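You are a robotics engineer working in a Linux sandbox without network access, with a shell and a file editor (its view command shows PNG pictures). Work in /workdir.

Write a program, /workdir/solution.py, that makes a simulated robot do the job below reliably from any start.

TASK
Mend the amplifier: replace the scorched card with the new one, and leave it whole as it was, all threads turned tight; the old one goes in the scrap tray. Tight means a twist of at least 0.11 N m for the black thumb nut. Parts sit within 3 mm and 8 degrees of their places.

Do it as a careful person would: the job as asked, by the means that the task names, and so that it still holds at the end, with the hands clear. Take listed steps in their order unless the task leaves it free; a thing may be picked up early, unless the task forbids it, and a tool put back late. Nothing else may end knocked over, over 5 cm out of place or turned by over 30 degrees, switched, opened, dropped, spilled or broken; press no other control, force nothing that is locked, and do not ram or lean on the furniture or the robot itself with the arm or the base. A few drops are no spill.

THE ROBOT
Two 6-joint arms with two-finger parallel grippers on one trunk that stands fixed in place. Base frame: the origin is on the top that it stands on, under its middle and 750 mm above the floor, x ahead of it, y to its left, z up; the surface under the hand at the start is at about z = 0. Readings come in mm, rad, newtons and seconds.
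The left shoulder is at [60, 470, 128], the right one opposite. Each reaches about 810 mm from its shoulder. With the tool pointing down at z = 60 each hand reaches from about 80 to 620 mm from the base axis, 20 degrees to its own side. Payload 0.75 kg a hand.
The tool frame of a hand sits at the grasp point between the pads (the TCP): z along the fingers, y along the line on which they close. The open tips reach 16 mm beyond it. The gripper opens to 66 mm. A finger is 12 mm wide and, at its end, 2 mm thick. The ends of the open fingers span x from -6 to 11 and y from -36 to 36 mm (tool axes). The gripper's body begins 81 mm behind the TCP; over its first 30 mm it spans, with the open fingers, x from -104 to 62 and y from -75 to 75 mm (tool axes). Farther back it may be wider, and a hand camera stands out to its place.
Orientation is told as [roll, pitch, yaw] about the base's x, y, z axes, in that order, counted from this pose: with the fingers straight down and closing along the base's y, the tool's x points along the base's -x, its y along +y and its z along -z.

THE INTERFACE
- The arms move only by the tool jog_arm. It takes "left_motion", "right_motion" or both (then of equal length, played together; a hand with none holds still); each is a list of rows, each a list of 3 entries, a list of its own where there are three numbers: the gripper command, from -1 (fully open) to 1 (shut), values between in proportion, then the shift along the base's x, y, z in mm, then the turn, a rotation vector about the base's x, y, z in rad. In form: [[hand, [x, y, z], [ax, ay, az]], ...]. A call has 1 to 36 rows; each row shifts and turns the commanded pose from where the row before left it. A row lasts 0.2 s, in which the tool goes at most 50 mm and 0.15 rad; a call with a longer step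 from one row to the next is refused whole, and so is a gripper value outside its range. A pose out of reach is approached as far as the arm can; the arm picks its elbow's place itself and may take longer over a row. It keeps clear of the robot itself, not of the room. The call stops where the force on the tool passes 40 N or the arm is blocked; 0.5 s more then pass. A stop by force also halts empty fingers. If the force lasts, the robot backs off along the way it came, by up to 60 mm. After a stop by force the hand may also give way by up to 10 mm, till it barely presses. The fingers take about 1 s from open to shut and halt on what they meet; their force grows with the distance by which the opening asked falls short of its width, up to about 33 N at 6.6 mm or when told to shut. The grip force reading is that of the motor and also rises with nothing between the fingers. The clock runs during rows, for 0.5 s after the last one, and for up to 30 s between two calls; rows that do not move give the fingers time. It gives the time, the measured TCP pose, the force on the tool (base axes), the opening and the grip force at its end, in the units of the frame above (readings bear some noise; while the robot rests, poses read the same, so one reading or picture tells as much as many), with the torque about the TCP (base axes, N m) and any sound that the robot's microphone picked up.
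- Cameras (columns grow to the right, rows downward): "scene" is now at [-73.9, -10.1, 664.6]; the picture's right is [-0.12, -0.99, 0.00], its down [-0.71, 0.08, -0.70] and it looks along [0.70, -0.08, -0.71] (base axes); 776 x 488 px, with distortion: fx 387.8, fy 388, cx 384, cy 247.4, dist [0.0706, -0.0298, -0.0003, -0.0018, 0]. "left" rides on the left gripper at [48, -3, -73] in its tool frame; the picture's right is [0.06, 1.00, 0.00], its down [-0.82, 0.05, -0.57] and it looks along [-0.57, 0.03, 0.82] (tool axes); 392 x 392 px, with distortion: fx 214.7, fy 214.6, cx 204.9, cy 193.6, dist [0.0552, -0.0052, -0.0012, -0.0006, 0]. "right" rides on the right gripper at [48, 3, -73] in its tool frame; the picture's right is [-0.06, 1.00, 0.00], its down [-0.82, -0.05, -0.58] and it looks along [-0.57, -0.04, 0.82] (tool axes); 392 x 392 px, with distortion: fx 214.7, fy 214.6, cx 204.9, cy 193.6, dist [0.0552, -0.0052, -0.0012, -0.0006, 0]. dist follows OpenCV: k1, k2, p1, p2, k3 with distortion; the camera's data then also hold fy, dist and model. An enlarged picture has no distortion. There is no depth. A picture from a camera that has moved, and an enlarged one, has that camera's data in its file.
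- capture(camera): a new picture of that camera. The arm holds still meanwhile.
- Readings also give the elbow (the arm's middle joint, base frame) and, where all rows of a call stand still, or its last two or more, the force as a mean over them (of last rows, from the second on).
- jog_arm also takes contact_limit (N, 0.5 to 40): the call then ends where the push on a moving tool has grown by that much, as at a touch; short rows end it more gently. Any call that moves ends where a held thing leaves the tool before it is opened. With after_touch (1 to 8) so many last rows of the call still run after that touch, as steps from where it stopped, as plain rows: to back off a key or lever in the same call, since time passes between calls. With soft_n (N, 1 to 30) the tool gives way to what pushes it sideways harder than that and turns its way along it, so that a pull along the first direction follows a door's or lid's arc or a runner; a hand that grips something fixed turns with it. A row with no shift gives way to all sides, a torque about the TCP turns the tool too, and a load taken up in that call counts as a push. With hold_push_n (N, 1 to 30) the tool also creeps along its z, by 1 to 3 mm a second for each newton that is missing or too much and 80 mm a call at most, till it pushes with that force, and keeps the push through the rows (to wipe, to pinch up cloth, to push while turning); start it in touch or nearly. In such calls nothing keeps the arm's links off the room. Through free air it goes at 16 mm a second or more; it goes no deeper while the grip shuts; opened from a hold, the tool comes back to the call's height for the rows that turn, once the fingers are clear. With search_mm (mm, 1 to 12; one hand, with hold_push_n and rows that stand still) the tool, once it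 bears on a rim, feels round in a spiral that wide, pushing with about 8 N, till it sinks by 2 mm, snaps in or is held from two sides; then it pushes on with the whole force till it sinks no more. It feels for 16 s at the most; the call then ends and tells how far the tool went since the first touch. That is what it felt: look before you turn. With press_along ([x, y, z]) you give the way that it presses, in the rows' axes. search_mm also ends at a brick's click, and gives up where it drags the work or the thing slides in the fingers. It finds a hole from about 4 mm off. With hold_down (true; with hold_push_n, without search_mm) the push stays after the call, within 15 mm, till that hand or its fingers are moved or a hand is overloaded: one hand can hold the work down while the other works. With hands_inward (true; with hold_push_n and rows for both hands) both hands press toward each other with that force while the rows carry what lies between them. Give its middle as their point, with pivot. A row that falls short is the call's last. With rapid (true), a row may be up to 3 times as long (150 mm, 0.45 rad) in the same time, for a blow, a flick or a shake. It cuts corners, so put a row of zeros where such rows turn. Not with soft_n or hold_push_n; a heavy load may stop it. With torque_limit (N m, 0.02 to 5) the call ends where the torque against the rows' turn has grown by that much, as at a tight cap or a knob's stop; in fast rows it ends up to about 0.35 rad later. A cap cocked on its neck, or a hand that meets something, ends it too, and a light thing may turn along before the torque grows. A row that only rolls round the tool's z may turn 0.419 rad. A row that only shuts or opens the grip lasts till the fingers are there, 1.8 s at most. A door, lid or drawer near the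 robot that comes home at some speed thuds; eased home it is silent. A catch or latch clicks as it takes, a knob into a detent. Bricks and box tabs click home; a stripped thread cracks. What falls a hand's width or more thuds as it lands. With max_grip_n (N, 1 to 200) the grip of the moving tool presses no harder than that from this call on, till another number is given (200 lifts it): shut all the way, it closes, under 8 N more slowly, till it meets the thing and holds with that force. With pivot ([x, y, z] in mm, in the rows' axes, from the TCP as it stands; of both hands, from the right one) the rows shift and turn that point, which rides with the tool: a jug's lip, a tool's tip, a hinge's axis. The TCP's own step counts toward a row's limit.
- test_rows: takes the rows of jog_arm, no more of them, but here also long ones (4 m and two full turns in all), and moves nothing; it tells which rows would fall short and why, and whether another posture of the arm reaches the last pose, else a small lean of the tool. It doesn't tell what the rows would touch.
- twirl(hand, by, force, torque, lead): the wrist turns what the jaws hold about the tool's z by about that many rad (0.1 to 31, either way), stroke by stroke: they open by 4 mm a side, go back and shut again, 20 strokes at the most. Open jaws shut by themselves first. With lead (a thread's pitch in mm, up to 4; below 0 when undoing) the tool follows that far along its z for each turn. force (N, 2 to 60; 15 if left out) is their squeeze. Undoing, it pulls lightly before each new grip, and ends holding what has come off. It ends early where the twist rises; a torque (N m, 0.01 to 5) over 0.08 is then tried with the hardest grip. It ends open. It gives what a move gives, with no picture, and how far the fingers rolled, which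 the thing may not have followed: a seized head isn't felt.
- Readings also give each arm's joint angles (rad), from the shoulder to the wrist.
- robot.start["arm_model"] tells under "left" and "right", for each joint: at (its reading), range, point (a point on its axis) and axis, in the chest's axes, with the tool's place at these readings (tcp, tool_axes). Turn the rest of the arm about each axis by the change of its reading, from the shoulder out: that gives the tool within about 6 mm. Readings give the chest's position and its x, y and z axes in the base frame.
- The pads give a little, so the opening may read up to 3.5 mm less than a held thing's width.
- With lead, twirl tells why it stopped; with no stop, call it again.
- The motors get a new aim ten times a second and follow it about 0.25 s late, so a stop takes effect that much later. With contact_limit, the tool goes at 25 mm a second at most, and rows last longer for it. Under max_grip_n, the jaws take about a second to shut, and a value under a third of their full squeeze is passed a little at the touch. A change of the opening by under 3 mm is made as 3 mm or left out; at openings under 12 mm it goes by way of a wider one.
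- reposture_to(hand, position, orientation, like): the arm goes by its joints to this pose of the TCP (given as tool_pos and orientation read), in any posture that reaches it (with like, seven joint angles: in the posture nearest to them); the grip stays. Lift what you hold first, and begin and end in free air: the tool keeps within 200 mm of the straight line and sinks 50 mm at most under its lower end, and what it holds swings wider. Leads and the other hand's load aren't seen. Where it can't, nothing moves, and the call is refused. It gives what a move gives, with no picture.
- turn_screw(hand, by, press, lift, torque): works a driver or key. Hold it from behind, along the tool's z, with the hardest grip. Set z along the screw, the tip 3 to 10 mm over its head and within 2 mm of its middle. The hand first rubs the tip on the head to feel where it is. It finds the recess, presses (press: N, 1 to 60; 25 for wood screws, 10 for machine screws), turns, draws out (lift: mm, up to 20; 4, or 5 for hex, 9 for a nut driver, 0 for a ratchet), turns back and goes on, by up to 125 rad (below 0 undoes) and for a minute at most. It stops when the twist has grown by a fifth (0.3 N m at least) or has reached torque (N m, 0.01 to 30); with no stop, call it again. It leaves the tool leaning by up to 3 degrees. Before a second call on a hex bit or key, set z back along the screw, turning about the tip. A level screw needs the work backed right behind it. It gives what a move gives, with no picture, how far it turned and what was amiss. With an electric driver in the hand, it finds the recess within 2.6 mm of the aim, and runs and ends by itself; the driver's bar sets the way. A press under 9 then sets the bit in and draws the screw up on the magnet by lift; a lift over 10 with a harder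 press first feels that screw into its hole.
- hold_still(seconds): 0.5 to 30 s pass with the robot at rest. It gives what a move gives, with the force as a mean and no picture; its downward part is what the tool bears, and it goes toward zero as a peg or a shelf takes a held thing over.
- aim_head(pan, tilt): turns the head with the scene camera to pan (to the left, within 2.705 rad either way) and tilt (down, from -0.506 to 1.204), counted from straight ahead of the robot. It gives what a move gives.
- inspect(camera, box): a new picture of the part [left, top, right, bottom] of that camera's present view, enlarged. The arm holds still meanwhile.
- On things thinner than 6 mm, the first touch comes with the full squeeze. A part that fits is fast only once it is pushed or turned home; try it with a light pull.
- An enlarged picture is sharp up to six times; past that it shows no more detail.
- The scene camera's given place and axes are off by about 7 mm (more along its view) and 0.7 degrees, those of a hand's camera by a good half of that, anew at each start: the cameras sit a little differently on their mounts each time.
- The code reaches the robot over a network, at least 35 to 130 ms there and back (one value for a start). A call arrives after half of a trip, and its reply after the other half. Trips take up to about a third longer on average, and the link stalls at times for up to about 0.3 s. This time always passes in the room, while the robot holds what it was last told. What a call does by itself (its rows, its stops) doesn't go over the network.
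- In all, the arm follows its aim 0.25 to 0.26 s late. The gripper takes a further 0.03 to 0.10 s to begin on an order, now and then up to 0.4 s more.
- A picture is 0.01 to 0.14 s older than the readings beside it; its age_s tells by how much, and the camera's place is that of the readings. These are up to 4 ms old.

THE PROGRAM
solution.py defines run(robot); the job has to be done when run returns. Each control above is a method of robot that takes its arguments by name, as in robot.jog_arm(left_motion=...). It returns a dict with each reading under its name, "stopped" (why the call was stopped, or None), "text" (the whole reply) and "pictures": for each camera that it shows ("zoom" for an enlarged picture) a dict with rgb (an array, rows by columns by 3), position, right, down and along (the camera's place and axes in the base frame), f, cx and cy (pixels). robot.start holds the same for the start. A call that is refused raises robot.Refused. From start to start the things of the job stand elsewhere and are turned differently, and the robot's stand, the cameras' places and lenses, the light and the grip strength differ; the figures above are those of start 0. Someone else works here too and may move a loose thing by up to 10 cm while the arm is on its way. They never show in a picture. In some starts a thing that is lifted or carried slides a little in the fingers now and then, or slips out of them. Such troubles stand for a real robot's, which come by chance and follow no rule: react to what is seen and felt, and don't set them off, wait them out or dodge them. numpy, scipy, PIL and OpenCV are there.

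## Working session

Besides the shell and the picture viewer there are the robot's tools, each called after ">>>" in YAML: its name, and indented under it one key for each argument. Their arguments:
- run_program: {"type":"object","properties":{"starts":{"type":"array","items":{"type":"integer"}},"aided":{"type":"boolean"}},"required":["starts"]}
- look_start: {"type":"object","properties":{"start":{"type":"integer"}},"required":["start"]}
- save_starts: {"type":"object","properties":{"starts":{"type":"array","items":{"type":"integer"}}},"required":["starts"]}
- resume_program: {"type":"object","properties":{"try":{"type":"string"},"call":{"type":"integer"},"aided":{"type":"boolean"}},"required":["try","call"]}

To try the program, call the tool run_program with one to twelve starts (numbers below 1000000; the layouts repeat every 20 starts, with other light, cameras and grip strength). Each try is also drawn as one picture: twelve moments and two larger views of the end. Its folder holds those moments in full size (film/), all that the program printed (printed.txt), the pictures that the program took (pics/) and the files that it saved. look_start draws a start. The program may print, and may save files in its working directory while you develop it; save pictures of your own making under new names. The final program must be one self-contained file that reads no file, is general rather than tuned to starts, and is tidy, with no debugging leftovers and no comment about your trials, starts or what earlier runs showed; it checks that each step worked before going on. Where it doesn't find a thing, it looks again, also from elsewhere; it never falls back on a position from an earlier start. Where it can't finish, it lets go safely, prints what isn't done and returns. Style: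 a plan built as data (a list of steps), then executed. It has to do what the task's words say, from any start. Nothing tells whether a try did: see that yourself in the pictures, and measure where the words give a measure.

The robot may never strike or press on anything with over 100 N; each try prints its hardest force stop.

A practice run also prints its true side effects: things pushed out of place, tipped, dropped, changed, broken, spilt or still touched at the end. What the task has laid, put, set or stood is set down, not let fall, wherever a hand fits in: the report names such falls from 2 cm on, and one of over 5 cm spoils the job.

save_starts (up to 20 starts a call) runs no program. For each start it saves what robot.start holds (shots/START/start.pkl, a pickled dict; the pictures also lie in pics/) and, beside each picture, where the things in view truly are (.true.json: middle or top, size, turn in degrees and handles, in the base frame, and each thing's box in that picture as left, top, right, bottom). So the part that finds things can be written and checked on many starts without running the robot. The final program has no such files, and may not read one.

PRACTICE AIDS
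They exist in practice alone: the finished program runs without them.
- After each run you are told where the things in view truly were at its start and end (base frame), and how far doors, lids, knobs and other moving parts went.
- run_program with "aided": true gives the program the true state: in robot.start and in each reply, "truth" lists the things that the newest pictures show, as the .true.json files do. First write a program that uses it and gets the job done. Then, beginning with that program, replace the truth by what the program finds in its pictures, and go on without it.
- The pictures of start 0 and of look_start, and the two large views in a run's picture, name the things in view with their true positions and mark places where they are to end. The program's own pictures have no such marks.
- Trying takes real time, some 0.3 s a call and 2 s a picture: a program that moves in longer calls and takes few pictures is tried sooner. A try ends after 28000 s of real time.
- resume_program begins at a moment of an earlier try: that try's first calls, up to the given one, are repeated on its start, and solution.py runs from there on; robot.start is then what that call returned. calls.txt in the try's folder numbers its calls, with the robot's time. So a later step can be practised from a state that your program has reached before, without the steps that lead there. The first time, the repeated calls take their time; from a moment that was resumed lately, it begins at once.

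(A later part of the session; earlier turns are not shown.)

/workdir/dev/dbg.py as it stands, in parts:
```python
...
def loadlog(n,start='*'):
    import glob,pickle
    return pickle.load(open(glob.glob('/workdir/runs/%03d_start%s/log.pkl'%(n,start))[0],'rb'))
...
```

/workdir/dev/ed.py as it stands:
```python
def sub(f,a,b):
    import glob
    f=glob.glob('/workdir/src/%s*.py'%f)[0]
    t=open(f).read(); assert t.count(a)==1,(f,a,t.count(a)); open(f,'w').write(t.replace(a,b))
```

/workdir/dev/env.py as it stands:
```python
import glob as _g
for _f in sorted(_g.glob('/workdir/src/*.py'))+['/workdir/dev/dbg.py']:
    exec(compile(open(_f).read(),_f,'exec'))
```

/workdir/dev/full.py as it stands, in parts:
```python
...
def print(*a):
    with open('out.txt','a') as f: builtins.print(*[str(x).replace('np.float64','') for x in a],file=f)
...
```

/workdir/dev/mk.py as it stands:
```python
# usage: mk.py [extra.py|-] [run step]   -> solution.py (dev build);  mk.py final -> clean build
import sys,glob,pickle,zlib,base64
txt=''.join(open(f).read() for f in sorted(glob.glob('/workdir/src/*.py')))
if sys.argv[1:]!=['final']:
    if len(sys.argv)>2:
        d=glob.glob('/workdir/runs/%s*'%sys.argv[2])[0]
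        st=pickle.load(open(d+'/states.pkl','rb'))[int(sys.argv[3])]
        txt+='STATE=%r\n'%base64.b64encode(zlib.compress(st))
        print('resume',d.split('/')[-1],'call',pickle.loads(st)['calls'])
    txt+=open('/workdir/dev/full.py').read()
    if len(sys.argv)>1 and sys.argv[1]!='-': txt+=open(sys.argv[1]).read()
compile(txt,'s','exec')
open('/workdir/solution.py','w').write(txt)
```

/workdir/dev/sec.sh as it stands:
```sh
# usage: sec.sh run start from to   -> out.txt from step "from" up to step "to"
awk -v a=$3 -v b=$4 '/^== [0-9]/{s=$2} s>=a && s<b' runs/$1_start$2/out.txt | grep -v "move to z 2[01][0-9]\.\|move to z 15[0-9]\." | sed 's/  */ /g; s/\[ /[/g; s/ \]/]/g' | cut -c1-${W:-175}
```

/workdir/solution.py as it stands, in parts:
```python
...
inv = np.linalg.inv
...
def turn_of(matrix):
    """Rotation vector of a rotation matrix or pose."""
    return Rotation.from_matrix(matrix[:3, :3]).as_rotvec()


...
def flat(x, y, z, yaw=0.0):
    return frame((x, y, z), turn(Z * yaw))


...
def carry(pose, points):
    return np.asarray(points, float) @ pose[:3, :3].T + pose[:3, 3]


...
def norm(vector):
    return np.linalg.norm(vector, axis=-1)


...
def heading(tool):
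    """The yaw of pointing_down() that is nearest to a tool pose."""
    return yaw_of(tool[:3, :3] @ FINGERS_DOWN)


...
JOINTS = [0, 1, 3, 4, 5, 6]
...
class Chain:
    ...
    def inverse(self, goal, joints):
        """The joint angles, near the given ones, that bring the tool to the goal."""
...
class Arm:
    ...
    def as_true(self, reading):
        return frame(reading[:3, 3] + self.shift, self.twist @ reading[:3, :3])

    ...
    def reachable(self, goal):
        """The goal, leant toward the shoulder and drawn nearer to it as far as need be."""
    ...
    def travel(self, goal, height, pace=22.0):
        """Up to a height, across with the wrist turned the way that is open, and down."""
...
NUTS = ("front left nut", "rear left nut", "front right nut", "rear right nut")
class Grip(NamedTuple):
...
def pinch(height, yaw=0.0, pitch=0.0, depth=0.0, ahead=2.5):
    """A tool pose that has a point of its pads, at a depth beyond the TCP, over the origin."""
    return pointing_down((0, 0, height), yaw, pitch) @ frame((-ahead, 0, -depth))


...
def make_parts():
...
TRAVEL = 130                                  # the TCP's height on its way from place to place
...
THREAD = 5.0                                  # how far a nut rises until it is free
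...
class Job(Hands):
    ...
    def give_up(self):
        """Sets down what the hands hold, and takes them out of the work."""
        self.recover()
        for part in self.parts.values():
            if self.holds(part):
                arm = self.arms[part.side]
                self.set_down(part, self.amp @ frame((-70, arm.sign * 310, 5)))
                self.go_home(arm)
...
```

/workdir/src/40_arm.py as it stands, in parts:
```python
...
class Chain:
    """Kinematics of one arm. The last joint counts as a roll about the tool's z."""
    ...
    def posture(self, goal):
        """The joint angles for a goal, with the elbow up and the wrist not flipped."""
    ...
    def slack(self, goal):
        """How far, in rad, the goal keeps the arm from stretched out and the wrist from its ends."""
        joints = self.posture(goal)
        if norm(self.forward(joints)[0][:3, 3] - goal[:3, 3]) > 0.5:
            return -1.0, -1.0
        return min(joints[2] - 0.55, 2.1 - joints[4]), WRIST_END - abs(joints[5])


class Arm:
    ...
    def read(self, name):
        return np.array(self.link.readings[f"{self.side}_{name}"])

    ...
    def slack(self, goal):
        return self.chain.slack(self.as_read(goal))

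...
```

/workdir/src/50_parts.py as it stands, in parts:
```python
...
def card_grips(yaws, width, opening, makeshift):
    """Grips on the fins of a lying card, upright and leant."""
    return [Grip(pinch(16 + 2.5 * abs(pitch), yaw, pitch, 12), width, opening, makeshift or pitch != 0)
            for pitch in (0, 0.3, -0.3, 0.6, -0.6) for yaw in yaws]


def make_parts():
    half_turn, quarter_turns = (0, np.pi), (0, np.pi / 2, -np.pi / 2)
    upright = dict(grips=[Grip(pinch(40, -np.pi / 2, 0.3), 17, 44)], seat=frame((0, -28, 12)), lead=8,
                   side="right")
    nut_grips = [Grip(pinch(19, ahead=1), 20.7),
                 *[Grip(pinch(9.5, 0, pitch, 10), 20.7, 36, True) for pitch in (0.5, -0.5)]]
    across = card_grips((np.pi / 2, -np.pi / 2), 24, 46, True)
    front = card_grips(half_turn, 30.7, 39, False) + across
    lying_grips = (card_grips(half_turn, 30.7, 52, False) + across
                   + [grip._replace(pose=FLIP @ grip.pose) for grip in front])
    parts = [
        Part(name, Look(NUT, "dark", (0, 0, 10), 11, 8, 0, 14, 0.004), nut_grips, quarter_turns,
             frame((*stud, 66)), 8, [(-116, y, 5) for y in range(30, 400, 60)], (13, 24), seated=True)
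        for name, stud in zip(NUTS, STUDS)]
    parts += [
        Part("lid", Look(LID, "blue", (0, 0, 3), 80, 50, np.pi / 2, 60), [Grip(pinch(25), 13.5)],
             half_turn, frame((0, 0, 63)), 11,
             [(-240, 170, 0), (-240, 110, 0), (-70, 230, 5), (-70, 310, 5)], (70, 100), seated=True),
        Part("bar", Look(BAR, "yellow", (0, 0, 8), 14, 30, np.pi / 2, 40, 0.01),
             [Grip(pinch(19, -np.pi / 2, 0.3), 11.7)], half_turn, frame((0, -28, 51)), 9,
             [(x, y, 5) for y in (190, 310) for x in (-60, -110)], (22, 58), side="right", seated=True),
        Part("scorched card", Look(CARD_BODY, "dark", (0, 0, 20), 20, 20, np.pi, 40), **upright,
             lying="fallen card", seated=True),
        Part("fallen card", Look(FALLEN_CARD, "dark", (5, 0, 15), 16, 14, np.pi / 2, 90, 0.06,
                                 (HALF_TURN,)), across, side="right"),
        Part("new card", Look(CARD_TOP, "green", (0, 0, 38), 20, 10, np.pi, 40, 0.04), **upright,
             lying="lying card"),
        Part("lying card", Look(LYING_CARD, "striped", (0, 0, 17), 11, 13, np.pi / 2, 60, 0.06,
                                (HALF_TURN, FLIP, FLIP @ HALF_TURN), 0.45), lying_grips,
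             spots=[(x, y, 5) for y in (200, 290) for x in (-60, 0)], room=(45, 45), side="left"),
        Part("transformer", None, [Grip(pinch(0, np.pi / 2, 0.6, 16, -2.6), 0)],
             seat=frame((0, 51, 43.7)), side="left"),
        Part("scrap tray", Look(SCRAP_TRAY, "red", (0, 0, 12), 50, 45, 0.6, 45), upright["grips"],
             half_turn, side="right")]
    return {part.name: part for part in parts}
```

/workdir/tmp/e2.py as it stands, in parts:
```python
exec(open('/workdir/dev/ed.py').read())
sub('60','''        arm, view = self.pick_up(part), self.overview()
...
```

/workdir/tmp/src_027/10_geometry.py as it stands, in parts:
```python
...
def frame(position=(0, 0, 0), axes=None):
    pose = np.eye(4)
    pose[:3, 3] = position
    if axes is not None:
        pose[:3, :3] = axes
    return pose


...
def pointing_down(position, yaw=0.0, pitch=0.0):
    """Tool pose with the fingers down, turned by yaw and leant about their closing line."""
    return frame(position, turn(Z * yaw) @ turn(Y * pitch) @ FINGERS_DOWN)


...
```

```bash
cd /workdir && f(){ sed 's/  */ /g; s/\[ /[/g; s/ \]/]/g' | cut -c1-190; }; echo 53; grep -n -B22 -A14 "^533 STOPPED" runs/029_start53/out.txt | f; echo 52; grep -B12 -A8 "^527 STOPPED" runs/029_start52/out.txt | f; echo 59; grep -B6 -A6 "^372 STOPPED" runs/029_start59/out.txt | f; grep -h "^== END\|^== 1[3-8]" runs/029_start{46,47,53}/out.txt
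```

```text
53
304-485 fix 121 0.92 [0.3 0.1 0.1 -0. -0.1 -0.]
305-486 gauge:front left nut 23 0.64 [-0.1 -0. 0.1 0. 0. -0.]
306-493 settle 0.3 l [280.5 100.7 95.2] q6 -2.14 gap 20.9 F [-0.2 2.2 -0.4] est [280.3 100.2 75.5] true [290. 100. 82.] y38 t1
307-494 move to z 87.2 l [281.3 99.2 93.9] q6 -2.14 gap 20.9 F [0.9 -3.2 15.6] est [281.2 98.5 74.2] true [291. 98. 81.] y38 t0
308-495 push -4 amp [([333.0, 20.0, 40.0], 0)] l [281.4 99.1 93.9] q6 -2.14 gap 20.9 F [1.3 -1.4 16.1] est [281.3 98.4 74.2] true [291. 98. 81.] y38 t0
309-496 rub l [281.8 96.9 94.] q6 -2.14 gap 20.9 F [-1. 1.6 7.1] est [281.8 95.9 74.3] true [291. 96. 81.] y39 t0
310-499 move to z 95.2 l [279.5 100.1 95.7] q6 -2.13 gap 20.5 F [-4.8 4.9 -3.7] est [279.2 99.5 76.] true [289. 99. 84.] y44 t2
311-500 gauge:front left nut 29 0.84 [0.3 0.1 0.8 -0. 0. 0.]
312-508 settle 1.7 l [282. 100.9 94.2] q6 -2.14 gap 20.5 F [1.3 -1.9 0.2] est [281.9 100.7 75.3] true [292. 100. 82.] y44 t2
313-509 move to z 86.4 l [282.6 100.1 93.2] q6 -2.13 gap 20.5 F [-0.8 -0.1 13.8] est [282.5 99.7 74.3] true [292. 99. 81.] y45 t1
314-510 push -4 amp [([334.0, 20.0, 40.0], 0)] l [282.6 99.9 93.1] q6 -2.13 gap 20.5 F [3.4 -4.4 13.8] est [282.5 99.5 74.2] true [292. 99. 81.] y45 t1
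315-511 rub l [279.8 102.3 89.6] q6 -2.13 gap 20.5 F [-0.1 -0.8 10.1] est [279.5 102.2 70.7] true [289. 101. 78.] y44 t0
316-== 19 tighten the front left nut | call 514 t 1149 real 3089
317-516 fix 223 0.81 [0.3 0.1 -0.3 0.1 -0.1 -0.2]
318-518 fix 184 0.76 [-0. 0.2 0.4 -0.1 0.2 0.]
319-521 settle 0.8 l [279.3 101. 86.8] q6 -2.91 gap 36.4 F [-0.7 -1.3 -1.2]
320-522 grip l [279.2 101. 86.8] q6 -2.91 gap 20.5 F [-0.9 0.5 0.] est [280.1 100.3 68.2] true [289. 101. 77.] y116 t0
321-523 roll 14 {'torque_limit': 0.06} q6 2.91 M 0.14 [289. 101. 76.] y144 t0
322-525 roll 14 {'torque_limit': 0.06} q6 2.91 M 0.07 [289. 101. 76.] y173 t0
323-527 roll 14 {'torque_limit': 0.06} q6 2.91 M 0.13 [289. 101. 75.] y-159 t0
324-529 roll 14 {'torque_limit': 0.06} q6 2.91 M 0.09 [289. 101. 74.] y-121 t0
325-531 roll 14 {'torque_limit': 0.06} q6 2.91 M 0.14 [289. 101. 73.] y-93 t0
326:533 STOPPED stopped in row 24 (left hand): the force on the tool passed its limit 
327-533 roll 35 {'torque_limit': 0.06} q6 0.98 M -0.08 stop [288. 91. 73.] y149 t0
328-Trouble while trying to tighten the front left nut: the front left nut isn't in the hand
329-536 move to z 111.7 l [282.2 115.6 109.9] q6 -0.81 gap 36.0 F [-0.6 0.4 -5.9]
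330-537 move to z 150.0 l [282. 115.7 148.6] q6 -0.81 gap 36.0 F [0.2 0.1 -5.6]
331-541 move to z 214.6 r [230.3 -453.1 215.8] q6 0.04 gap 35.6 F [-4.4 -2. -4.9]
332-542 move to z 215.8 r [229.8 -453.2 215.7] q6 0.04 gap 35.6 F [-2.9 -0.5 -2.6]
333-544 relocate 372 0.89 [2.8 -14.5 -0.3 -0.4 0.1 2.8]
334-544 relocate 373 0.89 [0.1 0.4 -0.3 -0.4 0.1 0.]
335-546 fix 217 0.79 [-1.4 0.3 -0.2 0.2 -0.1 0.8]
336-548 fix 185 0.77 [-0. 0.3 -0.2 -0.1 -0.1 -0.1]
337-551 settle 0.7 l [278.5 84.1 84.6] q6 -2.91 gap 36.0 F [3.7 -3.9 -0.1]
338-552 grip l [278.2 83.8 84.6] q6 -2.91 gap 20.9 F [-0.1 1.2 0.3] est [278.6 82.7 66.1] true [287. 85. 73.] y81 t0
339-553 STOPPED stopped in row 6 (left hand): the torque grew by the amount asked; the
340-553 roll 35 {'torque_limit': 0.06} q6 -2.12 M -0.24 stop [287. 85. 73.] y43 t0
52
504 recognise dark 41/0.87 41/0.87 41/0.87 14/0.30 9/0.24 [(array([229.1, -73.8, 5.8]), 0)] [0] near [228.4 -73. 4.6] 1
506 pick_up:rear right nut 37 0.76 [-0.1 0.8 0.1 0. 0. -0.]
508 pick_up:rear right nut 37 0.78 [-0.3 -0. -0.1 0. 0. 0.]
509 settle 0.7 r [229.2 -73. 24.6] q6 1.16 gap 36.3 F [-0.7 1.1 3.2]
510 grip r [229.2 -72.9 24.5] q6 1.16 gap 20.5 F [-0.2 -1.8 -0.3] est [228.7 -73. 5.8] true [223. -70. 12.] y-131 t0
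511 move to z 50.5 r [228.9 -72.7 50.8] q6 1.17 gap 20.5 F [0.3 0.6 -6.2] est [228.3 -72.8 32.1] true [222. -69. 38.] y-131 t0
512 gauge:rear right nut 23 0.66 [0.3 0.1 -0.2 0. 0. -0.]
514 fix 154 0.80 [-0.4 1. -0.1 -0.4 -0. -0.2]
516 fix 139 0.86 [-0.1 -0. 0.2 -0. 0.3 0.1]
517 gauge:rear right nut 26 0.76 [-0.1 -0. 0.1 0. 0. -0.]
525 settle 1.0 r [395.5 -63.1 94.1] q6 -2.13 gap 20.5 F [-4.1 -4.9 -2.] est [395.5 -63.1 75.3] true [390. -57. 82.] y42 t1
526 move to z 86.3 r [396. -62.5 91.4] q6 -2.13 gap 20.5 F [3.1 3.9 12.8] est [396. -62.5 72.6] true [390. -57. 80.] y42 t1
527 STOPPED stopped in row 2 (right hand): the force on the tool passed its limit 
Trouble while trying to start the rear right nut: stopped in row 2 (right hand): the force on the tool passed its limit at 40 N (the readings are from after the stop); the commanded pose is 
529 move to z 217.3 l [228.3 450.6 216.] q6 -0.04 gap 36.3 F [-2.9 -0.8 -3.9]
530 move to z 216.0 l [228.2 450.6 215.9] q6 -0.04 gap 36.3 F [-2.6 -2.8 -1.5]
532 move to z 150.0 r [394.5 -62.3 151.2] q6 -2.13 gap 20.3 F [-11.3 -13.6 -4.8] est [394.5 -62.3 132.4] true [389. -56. 140.] y40 t2
535 relocate 456 0.90 [-3.5 1.3 -0.7 0.2 -0. -0.2]
535 relocate 456 0.90 [-0. -0.2 -0.7 0.2 -0. 0.]
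538 move to z 19.8 r [222.5 -10.3 24.8] q6 1.22 gap 20.3 F [0.2 2.7 13.5] est [222.3 -10.4 6.] true [216. -6. 12.] y-133 t2
541 put_aside:rear right nut 36 0.75 [0.1 0.6 -0.2 0. -0. 0.]
59
361 grip l [278.8 102.9 85.3] q6 -2.90 gap 20.4 F [5.4 -8.3 0.3] est [278.7 102.4 68.2] true [289. 101. 77.] y118 t0
362 roll 14 {'torque_limit': 0.06} q6 2.91 M 0.12 [289. 101. 76.] y149 t0
364 roll 14 {'torque_limit': 0.06} q6 2.91 M 0.12 [289. 101. 76.] y179 t0
366 roll 14 {'torque_limit': 0.06} q6 2.91 M 0.12 [289. 101. 75.] y-151 t0
368 roll 14 {'torque_limit': 0.06} q6 2.90 M 0.15 [289. 101. 74.] y-121 t0
370 roll 14 {'torque_limit': 0.06} q6 2.90 M 0.1 [289. 102. 73.] y-91 t0
372 STOPPED stopped in row 25 (left hand): the held thing left the tool; the comma
372 roll 35 {'torque_limit': 0.06} q6 1.19 M 0.14 stop [289. 102. 73.] y-121 t0
374 roll 17 {'torque_limit': 0.14} q6 1.59 M 0.17 [289. 102. 73.] y148 t0
376 STOPPED stopped in row 13 (left hand): the torque grew by the amount asked; th
376 roll 35 {'torque_limit': 0.06} q6 -0.90 M -0.21 stop [289. 102. 73.] y38 t0
378 STOPPED stopped in row 9 (left hand): the torque grew by the amount asked; the
378 roll 17 {'torque_limit': 0.14} q6 0.33 M -0.33 stop [289. 102. 73.] y29 t0
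== 13 pull out the scorched card | call 150 t 378 real 1027
== 14 put the scorched card in the scrap tray | call 203 t 458 real 1244
== 15 plug in the new card | call 219 t 483 real 1305
== 16 put the retainer bar on | call 295 t 631 real 1790
== 17 put the lid on | call 319 t 658 real 1847
== 18 start the front left nut | call 346 t 694 real 1920
== END call 575 t 1181 real 3389
== 13 pull out the scorched card | call 147 t 377 real 1016
== 14 put the scorched card in the scrap tray | call 216 t 483 real 1310
== 15 plug in the new card | call 259 t 596 real 1669
== 13 pull out the scorched card | call 145 t 371 real 1001
== 14 put the scorched card in the scrap tray | call 208 t 468 real 1265
== 15 plug in the new card | call 281 t 762 real 2110
== 16 put the retainer bar on | call 407 t 1008 real 2700
== 17 put the lid on | call 435 t 1042 real 2777
== 18 start the front left nut | call 468 t 1087 real 2884
== END call 730 t 1626 real 4683
```

```bash
cd /workdir && for s in 58 50; do echo "-- $s"; bash dev/sec.sh 029 $s 18 19 | grep -v relocate | head -24; done
```

```text
-- 58
== 18 start the front left nut | call 573 t 1248 real 3352
575 recognise dark 41/0.87 41/0.87 27/0.57 21/0.44 20/0.44 [(array([224.2, -15.6, 3.4]), 0)] [1] near [217.2 50.8 4.2] 1
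577 recognise dark 29/0.61 29/0.61 24/0.52 8/0.24 6/0.14 [(array([196.6, 131.6, 2.4]), 0)] [1] near [196.2 132.4 -0.3] 1
579 pick_up:front left nut 19 0.39 [0. 0.9 -0.4 -0. 0. -0.]
Trouble while trying to start the front left nut: the front left nut isn't seen where it should be
581 move to z 74.3 l [196.9 131.8 74.1] q6 -1.18 gap 35.5 F [-0.6 0.7 -6.]
591 recognise dark 29/0.61 29/0.61 24/0.52 10/0.33 8/0.28 [(array([196.2, 131.6, 3.1]), 0)] [1] near [196.6 131.6 2.4] 1
593 pick_up:front left nut 19 0.39 [0.8 0.8 -1.3 0. 0. 0.]
Trouble while trying to start the front left nut: the front left nut isn't seen where it should be
595 move to z 77.7 l [199.1 130.9 75.7] q6 -1.17 gap 35.5 F [-0.7 0. -5.8]
605 recognise dark 29/0.61 29/0.61 23/0.49 5/0.17 6/0.14 [(array([196. , 131.6, 2.8]), 0)] [1] near [196.2 131.6 3.1] 1
607 pick_up:front left nut 20 0.43 [0.7 0.8 -0.6 0. 0. 0.]
609 pick_up:front left nut 16 0.33 [0.7 -0.2 0. 0. -0. 0.]
Trouble while trying to start the front left nut: the front left nut isn't seen where it should be
611 move to z 58.7 l [197.4 132.9 58.8] q6 -1.17 gap 35.5 F [-0.1 0.2 -6.1]
621 recognise dark 29/0.61 28/0.60 23/0.49 4/0.35 6/0.14 [(array([196. , 131.6, 3.3]), 0)] [1] near [196. 131.6 2.8] 1
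623 pick_up:front left nut 19 0.40 [0.7 0.8 -0.9 0. 0. 0.]
625 pick_up:front left nut 17 0.36 [0.2 0.1 0.6 0. -0. 0.]
Trouble while trying to start the front left nut: the front left nut isn't seen where it should be
627 move to z 57.6 l [197.2 130.9 58.1] q6 -1.17 gap 35.5 F [-0.7 1.1 -6.7]
637 recognise dark 29/0.62 29/0.61 25/0.53 4/0.31 6/0.13 [(array([196.1, 131.8, 3.2]), 0)] [1] near [196. 131.6 3.3] 1
639 pick_up:front left nut 18 0.38 [0.8 0.6 -1.2 -0. -0. 0.]
641 pick_up:front left nut 17 0.35 [0.2 0.2 0.6 -0. 0. 0.]
Trouble while trying to start the front left nut: the front left nut isn't seen where it should be
-- 50
== 18 start the front left nut | call 496 t 1074 real 2879
498 recognise dark 42/0.89 42/0.89 29/0.62 29/0.62 13/0.35 [(array([226.8, -10. , 3.8]), -1)] [0] near [227.1 52.4 4.6] 1
500 pick_up:front left nut 15 0.32 [0.6 1.4 -0.4 -0. 0. 0.]
Trouble while trying to start the front left nut: the front left nut isn't seen where it should be
502 move to z 72.3 l [228.5 59.8 75.2] q6 -1.16 gap 35.4 F [-1.1 1.1 -5.7]
512 recognise dark 43/0.90 43/0.90 28/0.58 28/0.58 12/0.26 [(array([227. , -9.9, 4.]), -1)] [0] near [227.8 58.8 2.8] 1
514 pick_up:front left nut 17 0.35 [-0.3 1.3 1.4 -0. -0. 0.]
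Trouble while trying to start the front left nut: the front left nut isn't seen where it should be
516 move to z 77.3 l [231.1 58.3 78.4] q6 -1.15 gap 35.4 F [-0.2 -0.1 -6.3]
526 recognise dark 42/0.88 42/0.88 27/0.57 27/0.57 13/0.27 [(array([226.9, -9.9, 4.1]), -1)] [0] near [228.1 58.9 2.3] 1
528 pick_up:front left nut 16 0.33 [0.1 1.3 0.2 0. -0. -0.]
Trouble while trying to start the front left nut: the front left nut isn't seen where it should be
530 move to z 72.6 l [228.3 60.4 72.6] q6 -1.15 gap 35.4 F [-0.9 1.5 -5.6]
540 recognise dark 41/0.86 41/0.86 28/0.60 28/0.60 12/0.27 [(array([226.9, -9.9, 3.9]), -1)] [0] near [228.2 58.9 2.] 1
542 pick_up:front left nut 17 0.36 [0.8 1.5 -0.8 -0. -0. 0.]
Trouble while trying to start the front left nut: the front left nut isn't seen where it should be
544 move to z 72.0 l [228.1 60. 69.1] q6 -1.16 gap 35.4 F [0.1 2.1 -5.9]
554 recognise dark 41/0.86 41/0.86 27/0.57 27/0.57 13/0.28 [(array([226.9, -10. , 4.6]), -1)] [0] near [228.1 59. 2.1] 1
556 pick_up:front left nut 20 0.41 [-1.7 1. 3.3 -0. 0. -0.]
558 pick_up:front left nut 18 0.37 [-0.3 0.2 0.8 -0. 0. -0.]
560 settle 0.8 l [228.2 59.6 25.3] q6 -1.17 gap 35.4 F [2.1 -4.5 -1.4]
561 grip l [228.3 58.8 25.3] q6 -1.17 gap 20.7 F [3.6 -7.5 0.1] est [226.4 59.9 6.3] true [225. 59. 14.] y-22 t47
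562 move to z 51.3 l [227.9 60.6 49.1] q6 -1.16 gap 20.7 F [-0.1 1.3 -6.7] est [226. 61.8 30.1] true [223. 61. 38.] y-22 t47
563 gauge:front left nut 10 0.29 [0.2 -1.6 -0.1 0. -0. 0.]
```

```bash
cd /workdir && cat > tmp/v2.py <<'E'
exec(open('/workdir/dev/env.py').read())
for s,ns in ((53,(530,531,532,533,534)),(59,(370,371,372,373,374))):
    st,L=loadlog(29,s)
    for n,c,kw,r,rd in L:
        if n in ns:
            T=[(t['centre'],t['yaw'],t['tilt']) for t in r.get('truth',[]) if 'bench' in t['name'] or 'lid' in t['name']]
            print(s,n,c,len(kw.get('left_motion',[])),'t',rd['time_s'],rd['left_tool_pos'],np.degrees(rd['left_orientation']).round(1),'F',rd['left_force'],'M',rd['left_moment'],'gap',rd['left_finger_gap'],rd['left_grip_force'],T)
            if r['stopped']: print('   ',r['stopped'])
E
python3 tmp/v2.py; grep -h "left the tool" runs/0[12]*/out.txt | grep STOPPED | sed 's/.*(\(.*\) hand).*/\1/' | sort | uniq -c; grep -l "left the tool" runs/0*/out.txt | tr '\n' ' '
```

```text
53 530 jog_arm 16 t 1201.3 [286.9, 97.1, 86.3] [ -0.1   1.2 108.6] F [0.9, -1.7, 0.4] M [0.13, -0.17, 0.01] gap 20.5 32.7 [([340.0, 19.0, 76.0], -91.0, 0), ([334.0, 20.0, 40.0], -91.0, 0)]
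53 531 jog_arm 14 t 1206.3 [287.0, 97.0, 85.8] [  0.4   1.2 134.7] F [-1.4, 1.8, -0.2] M [0.06, -0.11, 0.14] gap 20.2 33.3 [([340.0, 19.0, 76.0], -91.0, 0), ([334.0, 20.0, 40.0], -91.0, 0)]
53 532 jog_arm 16 t 1210.9 [286.8, 97.8, 86.2] [ -0.2   1.  108.5] F [0.2, -1.8, 0.2] M [0.04, -0.02, -0.11] gap 20.5 33.2 [([340.0, 19.0, 76.0], -91.0, 0), ([334.0, 20.0, 40.0], -91.0, 0)]
53 533 jog_arm 35 t 1219.8 [288.2, 104.5, 85.5] [   0.     0.2 -114.3] F [-1.9, 4.1, -1.6] M [-0.14, -0.03, -0.08] gap 0.0 23.9 [([340.0, 9.0, 76.0], -89.0, 0), ([334.0, 11.0, 40.0], -89.0, 0)]
    stopped in row 24 (left hand): the force on the tool passed its limit at 78 N (the readings are from after the stop); the commanded pose is now the measured one
53 534 jog_arm 13 t 1224.3 [283.4, 103.7, 86.3] [  0.6   0.4 -12.8] F [-5.3, 7.6, -0.4] M [0.08, 0.09, -0.06] gap 0.0 25.2 [([340.0, 9.0, 76.0], -89.0, 0), ([334.0, 11.0, 40.0], -89.0, 0)]
59 370 jog_arm 14 t 754.0 [283.9, 100.7, 90.1] [  4.8   0.3 138.8] F [2.3, -4.2, 0.4] M [0.05, 0.09, 0.1] gap 20.4 33.3 [([339.0, 20.0, 76.0], -91.0, 0), ([334.0, 20.0, 40.0], -90.0, 0)]
59 371 jog_arm 16 t 758.6 [284.1, 100.8, 90.7] [  4.1   2.5 111.8] F [2.2, -3.0, 0.2] M [0.15, 0.04, -0.12] gap 20.4 32.6 [([339.0, 20.0, 76.0], -91.0, 0), ([334.0, 20.0, 40.0], -90.0, 0)]
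59 372 jog_arm 35 t 767.5 [284.4, 100.6, 90.5] [  -0.3   -5.  -123.1] F [0.9, -2.3, 0.5] M [-0.06, 0.09, 0.14] gap 20.8 32.9 [([340.0, 20.0, 76.0], -91.0, 0), ([334.0, 20.0, 40.0], -91.0, 0)]
    stopped in row 25 (left hand): the held thing left the tool; the commanded pose is now the measured one
59 373 jog_arm 13 t 771.7 [285.0, 100.7, 90.6] [-4.6  2.2 -9.6] F [1.3, -1.3, 2.4] M [0.07, -0.15, -0.14] gap 20.8 33.0 [([340.0, 20.0, 76.0], -91.0, 0), ([334.0, 20.0, 40.0], -91.0, 0)]
59 374 jog_arm 17 t 777.7 [283.9, 100.2, 90.3] [   1.6   -4.8 -146.1] F [-1.8, 2.2, 0.0] M [0.08, 0.05, 0.17] gap 20.8 33.3 [([340.0, 20.0, 76.0], -91.0, 0), ([334.0, 20.0, 40.0], -91.0, 0)]
     14 left
      5 right
runs/016_start5/out.txt runs/019_start15/out.txt runs/023_start3/out.txt runs/024_start0/out.txt runs/024_start1/out.txt runs/024_start14/out.txt runs/024_start6/out.txt runs/026_start5/out.txt runs/027_start41/out.txt runs/028_start41/out.txt runs/028_start43/out.txt runs/028_start55/out.txt runs/029_start58/out.txt runs/029_start59/out.txt 
```

```bash
cd /workdir && for f in runs/02[2-9]*/out.txt; do awk -v f=$f '/^== /{s=$2} /STOPPED/ && !/torque grew/ && s>=18 {print f, "step", s, substr($0,1,90)}' $f; done; echo; for f in runs/02[4569]*/out.txt; do awk -v f=$f '/^== /{s=$2} s==19 && /roll/ && (/roll 35/ || /roll 17/){gsub(/  */," "); sub(/\{.torque_limit.: /,""); sub(/\[.*\]/,""); l=l" | "$3" "$6" "$8" "$9" "$10} END{if(l) print substr(f,6,12), l}' $f; done | cut -c1-200
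```

```text
runs/024_start1/out.txt step 18 358 STOPPED stopped in row 7 (left hand): the held thing left the tool; the comman
runs/024_start1/out.txt step 18 389 STOPPED stopped in row 7 (left hand): the held thing left the tool; the comman
runs/024_start14/out.txt step 22 461 STOPPED stopped in row 4 (right hand): the held thing left the tool; the comma
runs/029_start52/out.txt step 24 527 STOPPED stopped in row 2 (right hand): the force on the tool passed its limit 
runs/029_start53/out.txt step 19 533 STOPPED stopped in row 24 (left hand): the force on the tool passed its limit 
runs/029_start59/out.txt step 19 372 STOPPED stopped in row 25 (left hand): the held thing left the tool; the comma

024_start0/o  | 35 0.29 -0.3 stop y60 | 17 0.06 -0.32 stop y55
024_start10/  | 35 0.21 -0.22 stop y67 | 17 0.47 -0.29 stop y53
024_start11/  | 35 1.49 -0.2 stop y-11 | 17 0.27 -0.3 stop y-28
024_start14/  | 35 2.90 0.17 y-61 t0 | 35 -2.59 -0.27 stop y-73 | 17 0.17 -0.27 stop y-81
024_start15/  | 35 2.91 0.15 y-89 t0 | 35 -0.43 -0.26 stop y133 | 17 0.22 -0.26 stop y126
024_start4/o  | 35 0.19 -0.22 stop y60 | 17 0.49 -0.31 stop y46
024_start7/o  | 35 2.91 0.07 y-93 t0 | 35 -1.17 -0.34 stop y172 | 17 0.11 -0.25 stop y161
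024_start8/o  | 35 0.40 -0.29 stop y53 | 17 0.05 -0.26 stop y44
024_start9/o  | 35 0.17 -0.23 stop y55 | 17 0.14 -0.28 stop y46
025_start21/  | 35 0.73 -0.19 stop y36 | 17 0.46 -0.33 stop y23
025_start22/  | 35 0.84 -0.25 stop y28 | 17 0.13 -0.3 stop y20
025_start25/  | 35 0.88 -0.22 stop y41 | 17 0.19 -0.28 stop y33
025_start29/  | 35 0.94 -0.24 stop y20 | 17 0.02 -0.27 stop y14
025_start32/  | 35 1.06 -0.2 stop y47 | 17 0.19 -0.31 stop y38
025_start33/  | 35 0.84 -0.24 stop y20 | 17 0.14 -0.3 stop y8
025_start36/  | 35 0.79 -0.2 stop y24 | 17 0.17 -0.28 stop y12
025_start37/  | 35 0.72 -0.23 stop y45 | 17 0.09 -0.26 stop y43
025_start38/  | 35 0.75 -0.24 stop y33 | 17 0.49 -0.32 stop y18
025_start39/  | 35 0.94 -0.22 stop y23 | 17 0.14 -0.26 stop y11
029_start46/  | 35 0.86 -0.27 stop y17 | 17 0.22 -0.32 stop y5
029_start49/  | 35 1.10 -0.26 stop y40 | 17 0.20 -0.25 stop y33
029_start52/  | 35 0.77 -0.25 stop y-57 | 17 0.53 -0.3 stop y-72
029_start53/  | 35 0.98 -0.08 stop y149 | 35 -2.12 -0.24 stop y43 | 17 0.26 -0.26 stop y29
029_start59/  | 35 1.19 0.14 stop y-121 | 17 1.59 0.17 y148 t0 | 35 -0.90 -0.21 stop y38 | 17 0.33 -0.33 stop y29
```

```bash
cd /workdir && ls -l --time-style=full-iso runs/029_start*/out.txt | awk '{print $7,$9}' | cut -c1-8,19-; cat > tmp/v3.py <<'E'
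exec(open('/workdir/dev/env.py').read())
st,L=loadlog(29,46)
for side,sg in (('left',1),('right',-1)):
    ch=Chain(st['arm_model'][side],np.array(st['chest position']))
    for y in (50,110,180,240,300,370,430):
        out=[]
        for z in (24,130):
            g=pointing_down((224,sg*y,z)); out.append((np.round(ch.slack(g),2),np.round(ch.posture(g),2)))
        print(side,y,*out[0],out[1][0])
E
python3 tmp/v3.py; awk 'length>100{print FILENAME": "FNR": "length}' src/*.py | wc -l; awk '{if(length>m)m=length}END{print m}' src/*.py
```

```text
06:36:44 runs/029_start41/out.txt
06:31:47 runs/029_start43/out.txt
06:32:58 runs/029_start46/out.txt
06:57:08 runs/029_start47/out.txt
06:35:39 runs/029_start49/out.txt
06:27:04 runs/029_start50/out.txt
06:37:42 runs/029_start52/out.txt
06:54:01 runs/029_start53/out.txt
06:35:19 runs/029_start58/out.txt
06:33:09 runs/029_start59/out.txt
left 50 [1.03 1.73] [ 1.2   0.47  1.61  0.    1.07 -1.2 ] [0.73 1.73]
left 110 [1.14 1.78] [ 1.14  0.31  1.86  0.    0.96 -1.14] [0.81 1.78]
left 180 [1.22 1.87] [ 1.06  0.15  2.12  0.    0.88 -1.06] [0.87 1.87]
left 240 [1.28 1.97] [ 0.95  0.01  2.31  0.    0.82 -0.95] [0.88 1.97]
left 300 [1.3  2.12] [ 0.8  -0.13  2.47  0.    0.8  -0.8 ] [0.87 2.12]
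left 370 [1.3  2.38] [ 0.55 -0.27  2.61  0.    0.8  -0.55] [0.83 2.38]
left 430 [1.29 2.69] [ 0.24 -0.36  2.69  0.    0.81 -0.24] [0.8  2.69]
right 50 [1.03 1.73] [1.2  0.47 1.61 0.   1.07 1.2 ] [0.73 1.73]
right 110 [1.14 1.78] [1.14 0.31 1.87 0.   0.96 1.14] [0.81 1.78]
right 180 [1.23 1.87] [1.06 0.15 2.12 0.   0.87 1.05] [0.87 1.87]
right 240 [1.28 1.98] [0.95 0.01 2.31 0.   0.82 0.95] [0.88 1.97]
right 300 [1.3  2.12] [ 0.8  -0.13  2.47  0.    0.8   0.8 ] [0.87 2.12]
right 370 [1.3  2.38] [ 0.55 -0.27  2.61  0.    0.8   0.55] [0.83 2.38]
right 430 [1.29 2.69] [ 0.24 -0.36  2.69  0.    0.81  0.24] [0.8  2.69]
14
104
```

View /workdir/runs/029_start59/film.png

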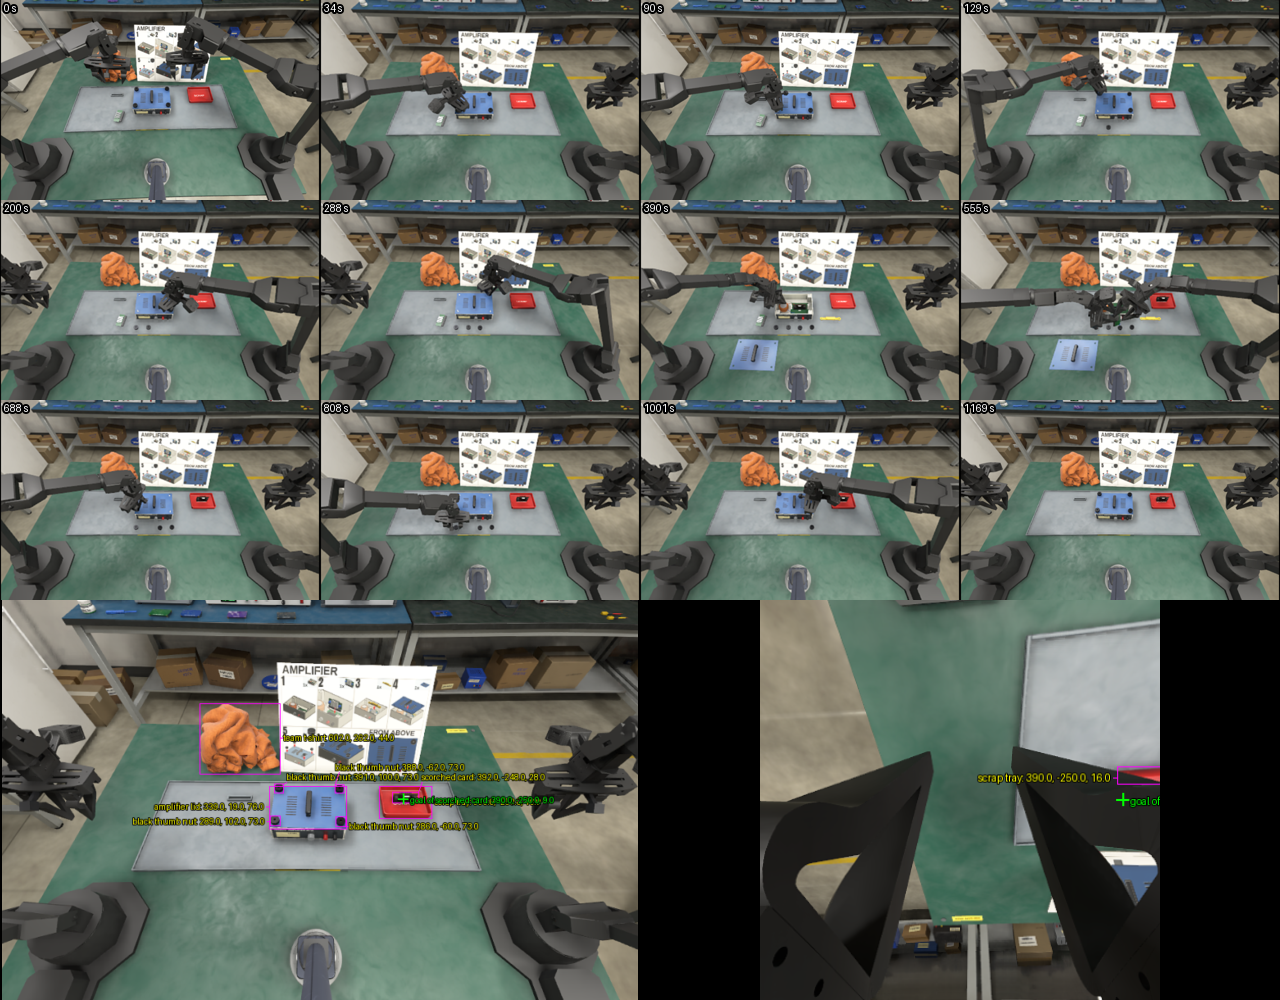

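```bash
cd /workdir && cat > tmp/e3.py <<'E'
exec(open('/workdir/dev/ed.py').read())
sub('50','''             frame((*stud, 66)), 8, [(-116, y, 5) for y in range(30, 400, 60)], (13, 24), seated=True)
''','''             frame((*stud, 66)), 8, nut_spots, (13, 24), seated=True)
''')
sub('50','''    across = card_grips(''','''    nut_spots = [(-116, y, 5) for y in (220, 280, 340, 160, 100, 40)]
    across = card_grips(''')
sub('50','for y in (200, 290) for x in (-60, 0)]','for y in (200, 290) for x in (-45, 0)]')
E
python3 tmp/e3.py && tail -c 200 src/40_arm.py | cat -A | tail -4; tail -c 60 src/50_parts.py | cat -A | tail -2;  tail -c 60 src/60_job.py | cat -A | tail -2; head -3 src/50_parts.py src/60_job.py src/70_plan.py; awk 'length>100{print FILENAME":"FNR": "$0}' src/*.py
```

```text
            self.mount = inv(fit.pose)$
        return fit.share > 0.6$
$
$
de="right")]$
    return {part.name: part for part in parts}$
-70, arm.sign * 310, 5)))$
                self.go_home(arm)$
==> src/50_parts.py <==


# --------------------------------------------------------------------- parts

==> src/60_job.py <==
# ----------------------------------------------------------------------- job

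TRAVEL = 130                                  # the TCP's height on its way from place to place

==> src/70_plan.py <==
# ---------------------------------------------------------------------- plan

class Step(NamedTuple):
src/20_vision.py:243:         scores[np.hypot(norm(shifts - shifts[j]), (yaws[:, None] - yaws[i]) * size) < 3 * step] = -99
src/40_arm.py:85:         """How far, in rad, the goal keeps the arm from stretched out and the wrist from its ends."""
src/40_arm.py:120:         return self.chain.inverse(self.reading, self.read("joint angles")[JOINTS] * self.chain.signs)
src/40_arm.py:163:             shift, swing = command[:3, 3] - self.command[:3, 3], turn_of(command @ inv(self.command))
src/50_parts.py:46:         """The poses in which to seek it at a place: after a fall, also on top of things or tilted."""
src/50_parts.py:65:     return [Grip(pinch(16 + 2.5 * abs(pitch), yaw, pitch, 12), width, opening, makeshift or pitch != 0)
src/50_parts.py:71:     upright = dict(grips=[Grip(pinch(40, -np.pi / 2, 0.3), 17, 44)], seat=frame((0, -28, 12)), lead=8,
src/50_parts.py:87:              [(-240, 170, 0), (-240, 110, 0), (-70, 230, 5), (-70, 310, 5)], (70, 100), seated=True),
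src/50_parts.py:90:              [(x, y, 5) for y in (190, 310) for x in (-60, -110)], (22, 58), side="right", seated=True),
src/60_job.py:116:             (-12, half + 20, -25), (17, half + 20, -25), (-20, half + 32, -50), (20, half + 32, -50),
src/60_job.py:159:         taken = [self.amp @ other.seat if other.seated else self.arms[other.side].as_true(other.place)
src/60_job.py:180:             arm.travel(arm.reachable(pointing_down(patch[:3, 3] + (-10, 0, TRAVEL + 30))), TRAVEL + 30)
src/60_job.py:400:                 nut.held = inv(arm.pose) @ flat(*(self.amp @ nut.seat)[:2, 3], nut.seat[2, 3] + THREAD,
```

```bash
cd /workdir && cat > tmp/e4.py <<'E'
exec(open('/workdir/dev/ed.py').read())
sub('20','''        scores[np.hypot(norm(shifts - shifts[j]), (yaws[:, None] - yaws[i]) * size) < 3 * step] = -99
''','''        apart = np.hypot(norm(shifts - shifts[j]), (yaws[:, None] - yaws[i]) * size)
        scores[apart < 3 * step] = -99
''')
sub('40','"""How far, in rad, the goal keeps the arm from stretched out and the wrist from its ends."""','"""How far, in rad, a goal keeps the arm from its reach and the wrist from its ends."""')
sub('40','''        return self.chain.inverse(self.reading, self.read("joint angles")[JOINTS] * self.chain.signs)
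''','''        angles = self.read("joint angles")[JOINTS] * self.chain.signs
        return self.chain.inverse(self.reading, angles)
''')
sub('40','''            shift, swing = command[:3, 3] - self.command[:3, 3], turn_of(command @ inv(self.command))
''','''            shift = command[:3, 3] - self.command[:3, 3]
            swing = turn_of(command @ inv(self.command))
''')
sub('50','"""The poses in which to seek it at a place: after a fall, also on top of things or tilted."""','"""The poses in which to seek it at a place: after a fall, also raised or tilted."""')
sub('50','''    return [Grip(pinch(16 + 2.5 * abs(pitch), yaw, pitch, 12), width, opening, makeshift or pitch != 0)
            for pitch''','''    return [Grip(pinch(16 + 2.5 * abs(pitch), yaw, pitch, 12), width, opening,
                 makeshift or pitch != 0)
            for pitch''')
sub('50','''seat=frame((0, -28, 12)), lead=8,
                   side="right")''','''seat=frame((0, -28, 12)),
                   lead=8, side="right")''')
sub('50','''(-70, 310, 5)], (70, 100), seated=True),''','''(-70, 310, 5)], (70, 100),
             seated=True),''')
sub('50','''(22, 58), side="right", seated=True),''','''(22, 58), side="right",
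             seated=True),''')
sub('60','''            (-12, half + 20, -25), (17, half + 20, -25), (-20, half + 32, -50), (20, half + 32, -50),
            (-104, 75, -81), (62, 75, -81), (-104, 0, -81), (62, 0, -60))])''','''            (-12, half + 20, -25), (17, half + 20, -25), (-20, half + 32, -50),
            (20, half + 32, -50), (-104, 75, -81), (62, 75, -81), (-104, 0, -81), (62, 0, -60))])''')
sub('60','''        taken = [self.amp @ other.seat if other.seated else self.arms[other.side].as_true(other.place)
                 for other in self.parts.values() if other.name in NUTS and other is not part
                 and part.name in NUTS]
''','''        others = [self.parts[name] for name in NUTS if part.name in NUTS and name != part.name]
        taken = [self.amp @ nut.seat if nut.seated else self.arms[nut.side].as_true(nut.place)
                 for nut in others]
''')
sub('60','''            arm.travel(arm.reachable(pointing_down(patch[:3, 3] + (-10, 0, TRAVEL + 30))), TRAVEL + 30)
''','''            lookout = pointing_down(patch[:3, 3] + (-10, 0, TRAVEL + 30))
            arm.travel(arm.reachable(lookout), TRAVEL + 30)
''')
sub('60','''                nut.held = inv(arm.pose) @ flat(*(self.amp @ nut.seat)[:2, 3], nut.seat[2, 3] + THREAD,
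                                                heading(arm.pose))
''','''                top = carry(self.amp @ nut.seat, Z * THREAD)
                nut.held = inv(arm.pose) @ flat(*top, heading(arm.pose))
''')
sub('60','frame((-70, arm.sign * 310, 5))','frame((-40, arm.sign * 350, 5))')
s=open('/workdir/dev/mk.py').read()
s=s.replace("txt=''.join(open(f).read() for f in sorted(glob.glob('/workdir/src/*.py')))","txt='\\n\\n\\n'.join(open(f).read().strip('\\n') for f in sorted(glob.glob('/workdir/src/*.py')))+'\\n'")
open('/workdir/dev/mk.py','w').write(s)
E
python3 tmp/e4.py && python3 dev/mk.py final && awk 'length>100{print FILENAME":"FNR": "$0}' solution.py; wc -l solution.py; python3 -m pyflakes solution.py 2>&1 | head; grep -n "print\|open(" solution.py; python3 -c "
import importlib.util as u; s=u.spec_from_file_location('s','solution.py'); m=u.module_from_spec(s); import sys; sys.modules['s']=m; s.loader.exec_module(m); print(len(m.PLAN), list(m.make_parts()))"; rm -rf tmp/src_030; cp -r src tmp/src_030
```

```text
1707 solution.py
python3.13: No module named pyflakes
1693:            print(f"Trouble while trying to {step.words}: {trouble}")
1701:            print("Not done:", "; ".join(step.words for step in PLAN[done:]))
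1705:                print("The hands could not be cleared:", trouble)
1707:    print("The amplifier is mended.")
27 ['front left nut', 'rear left nut', 'front right nut', 'rear right nut', 'lid', 'bar', 'scorched card', 'fallen card', 'new card', 'lying card', 'transformer', 'scrap tray']
```

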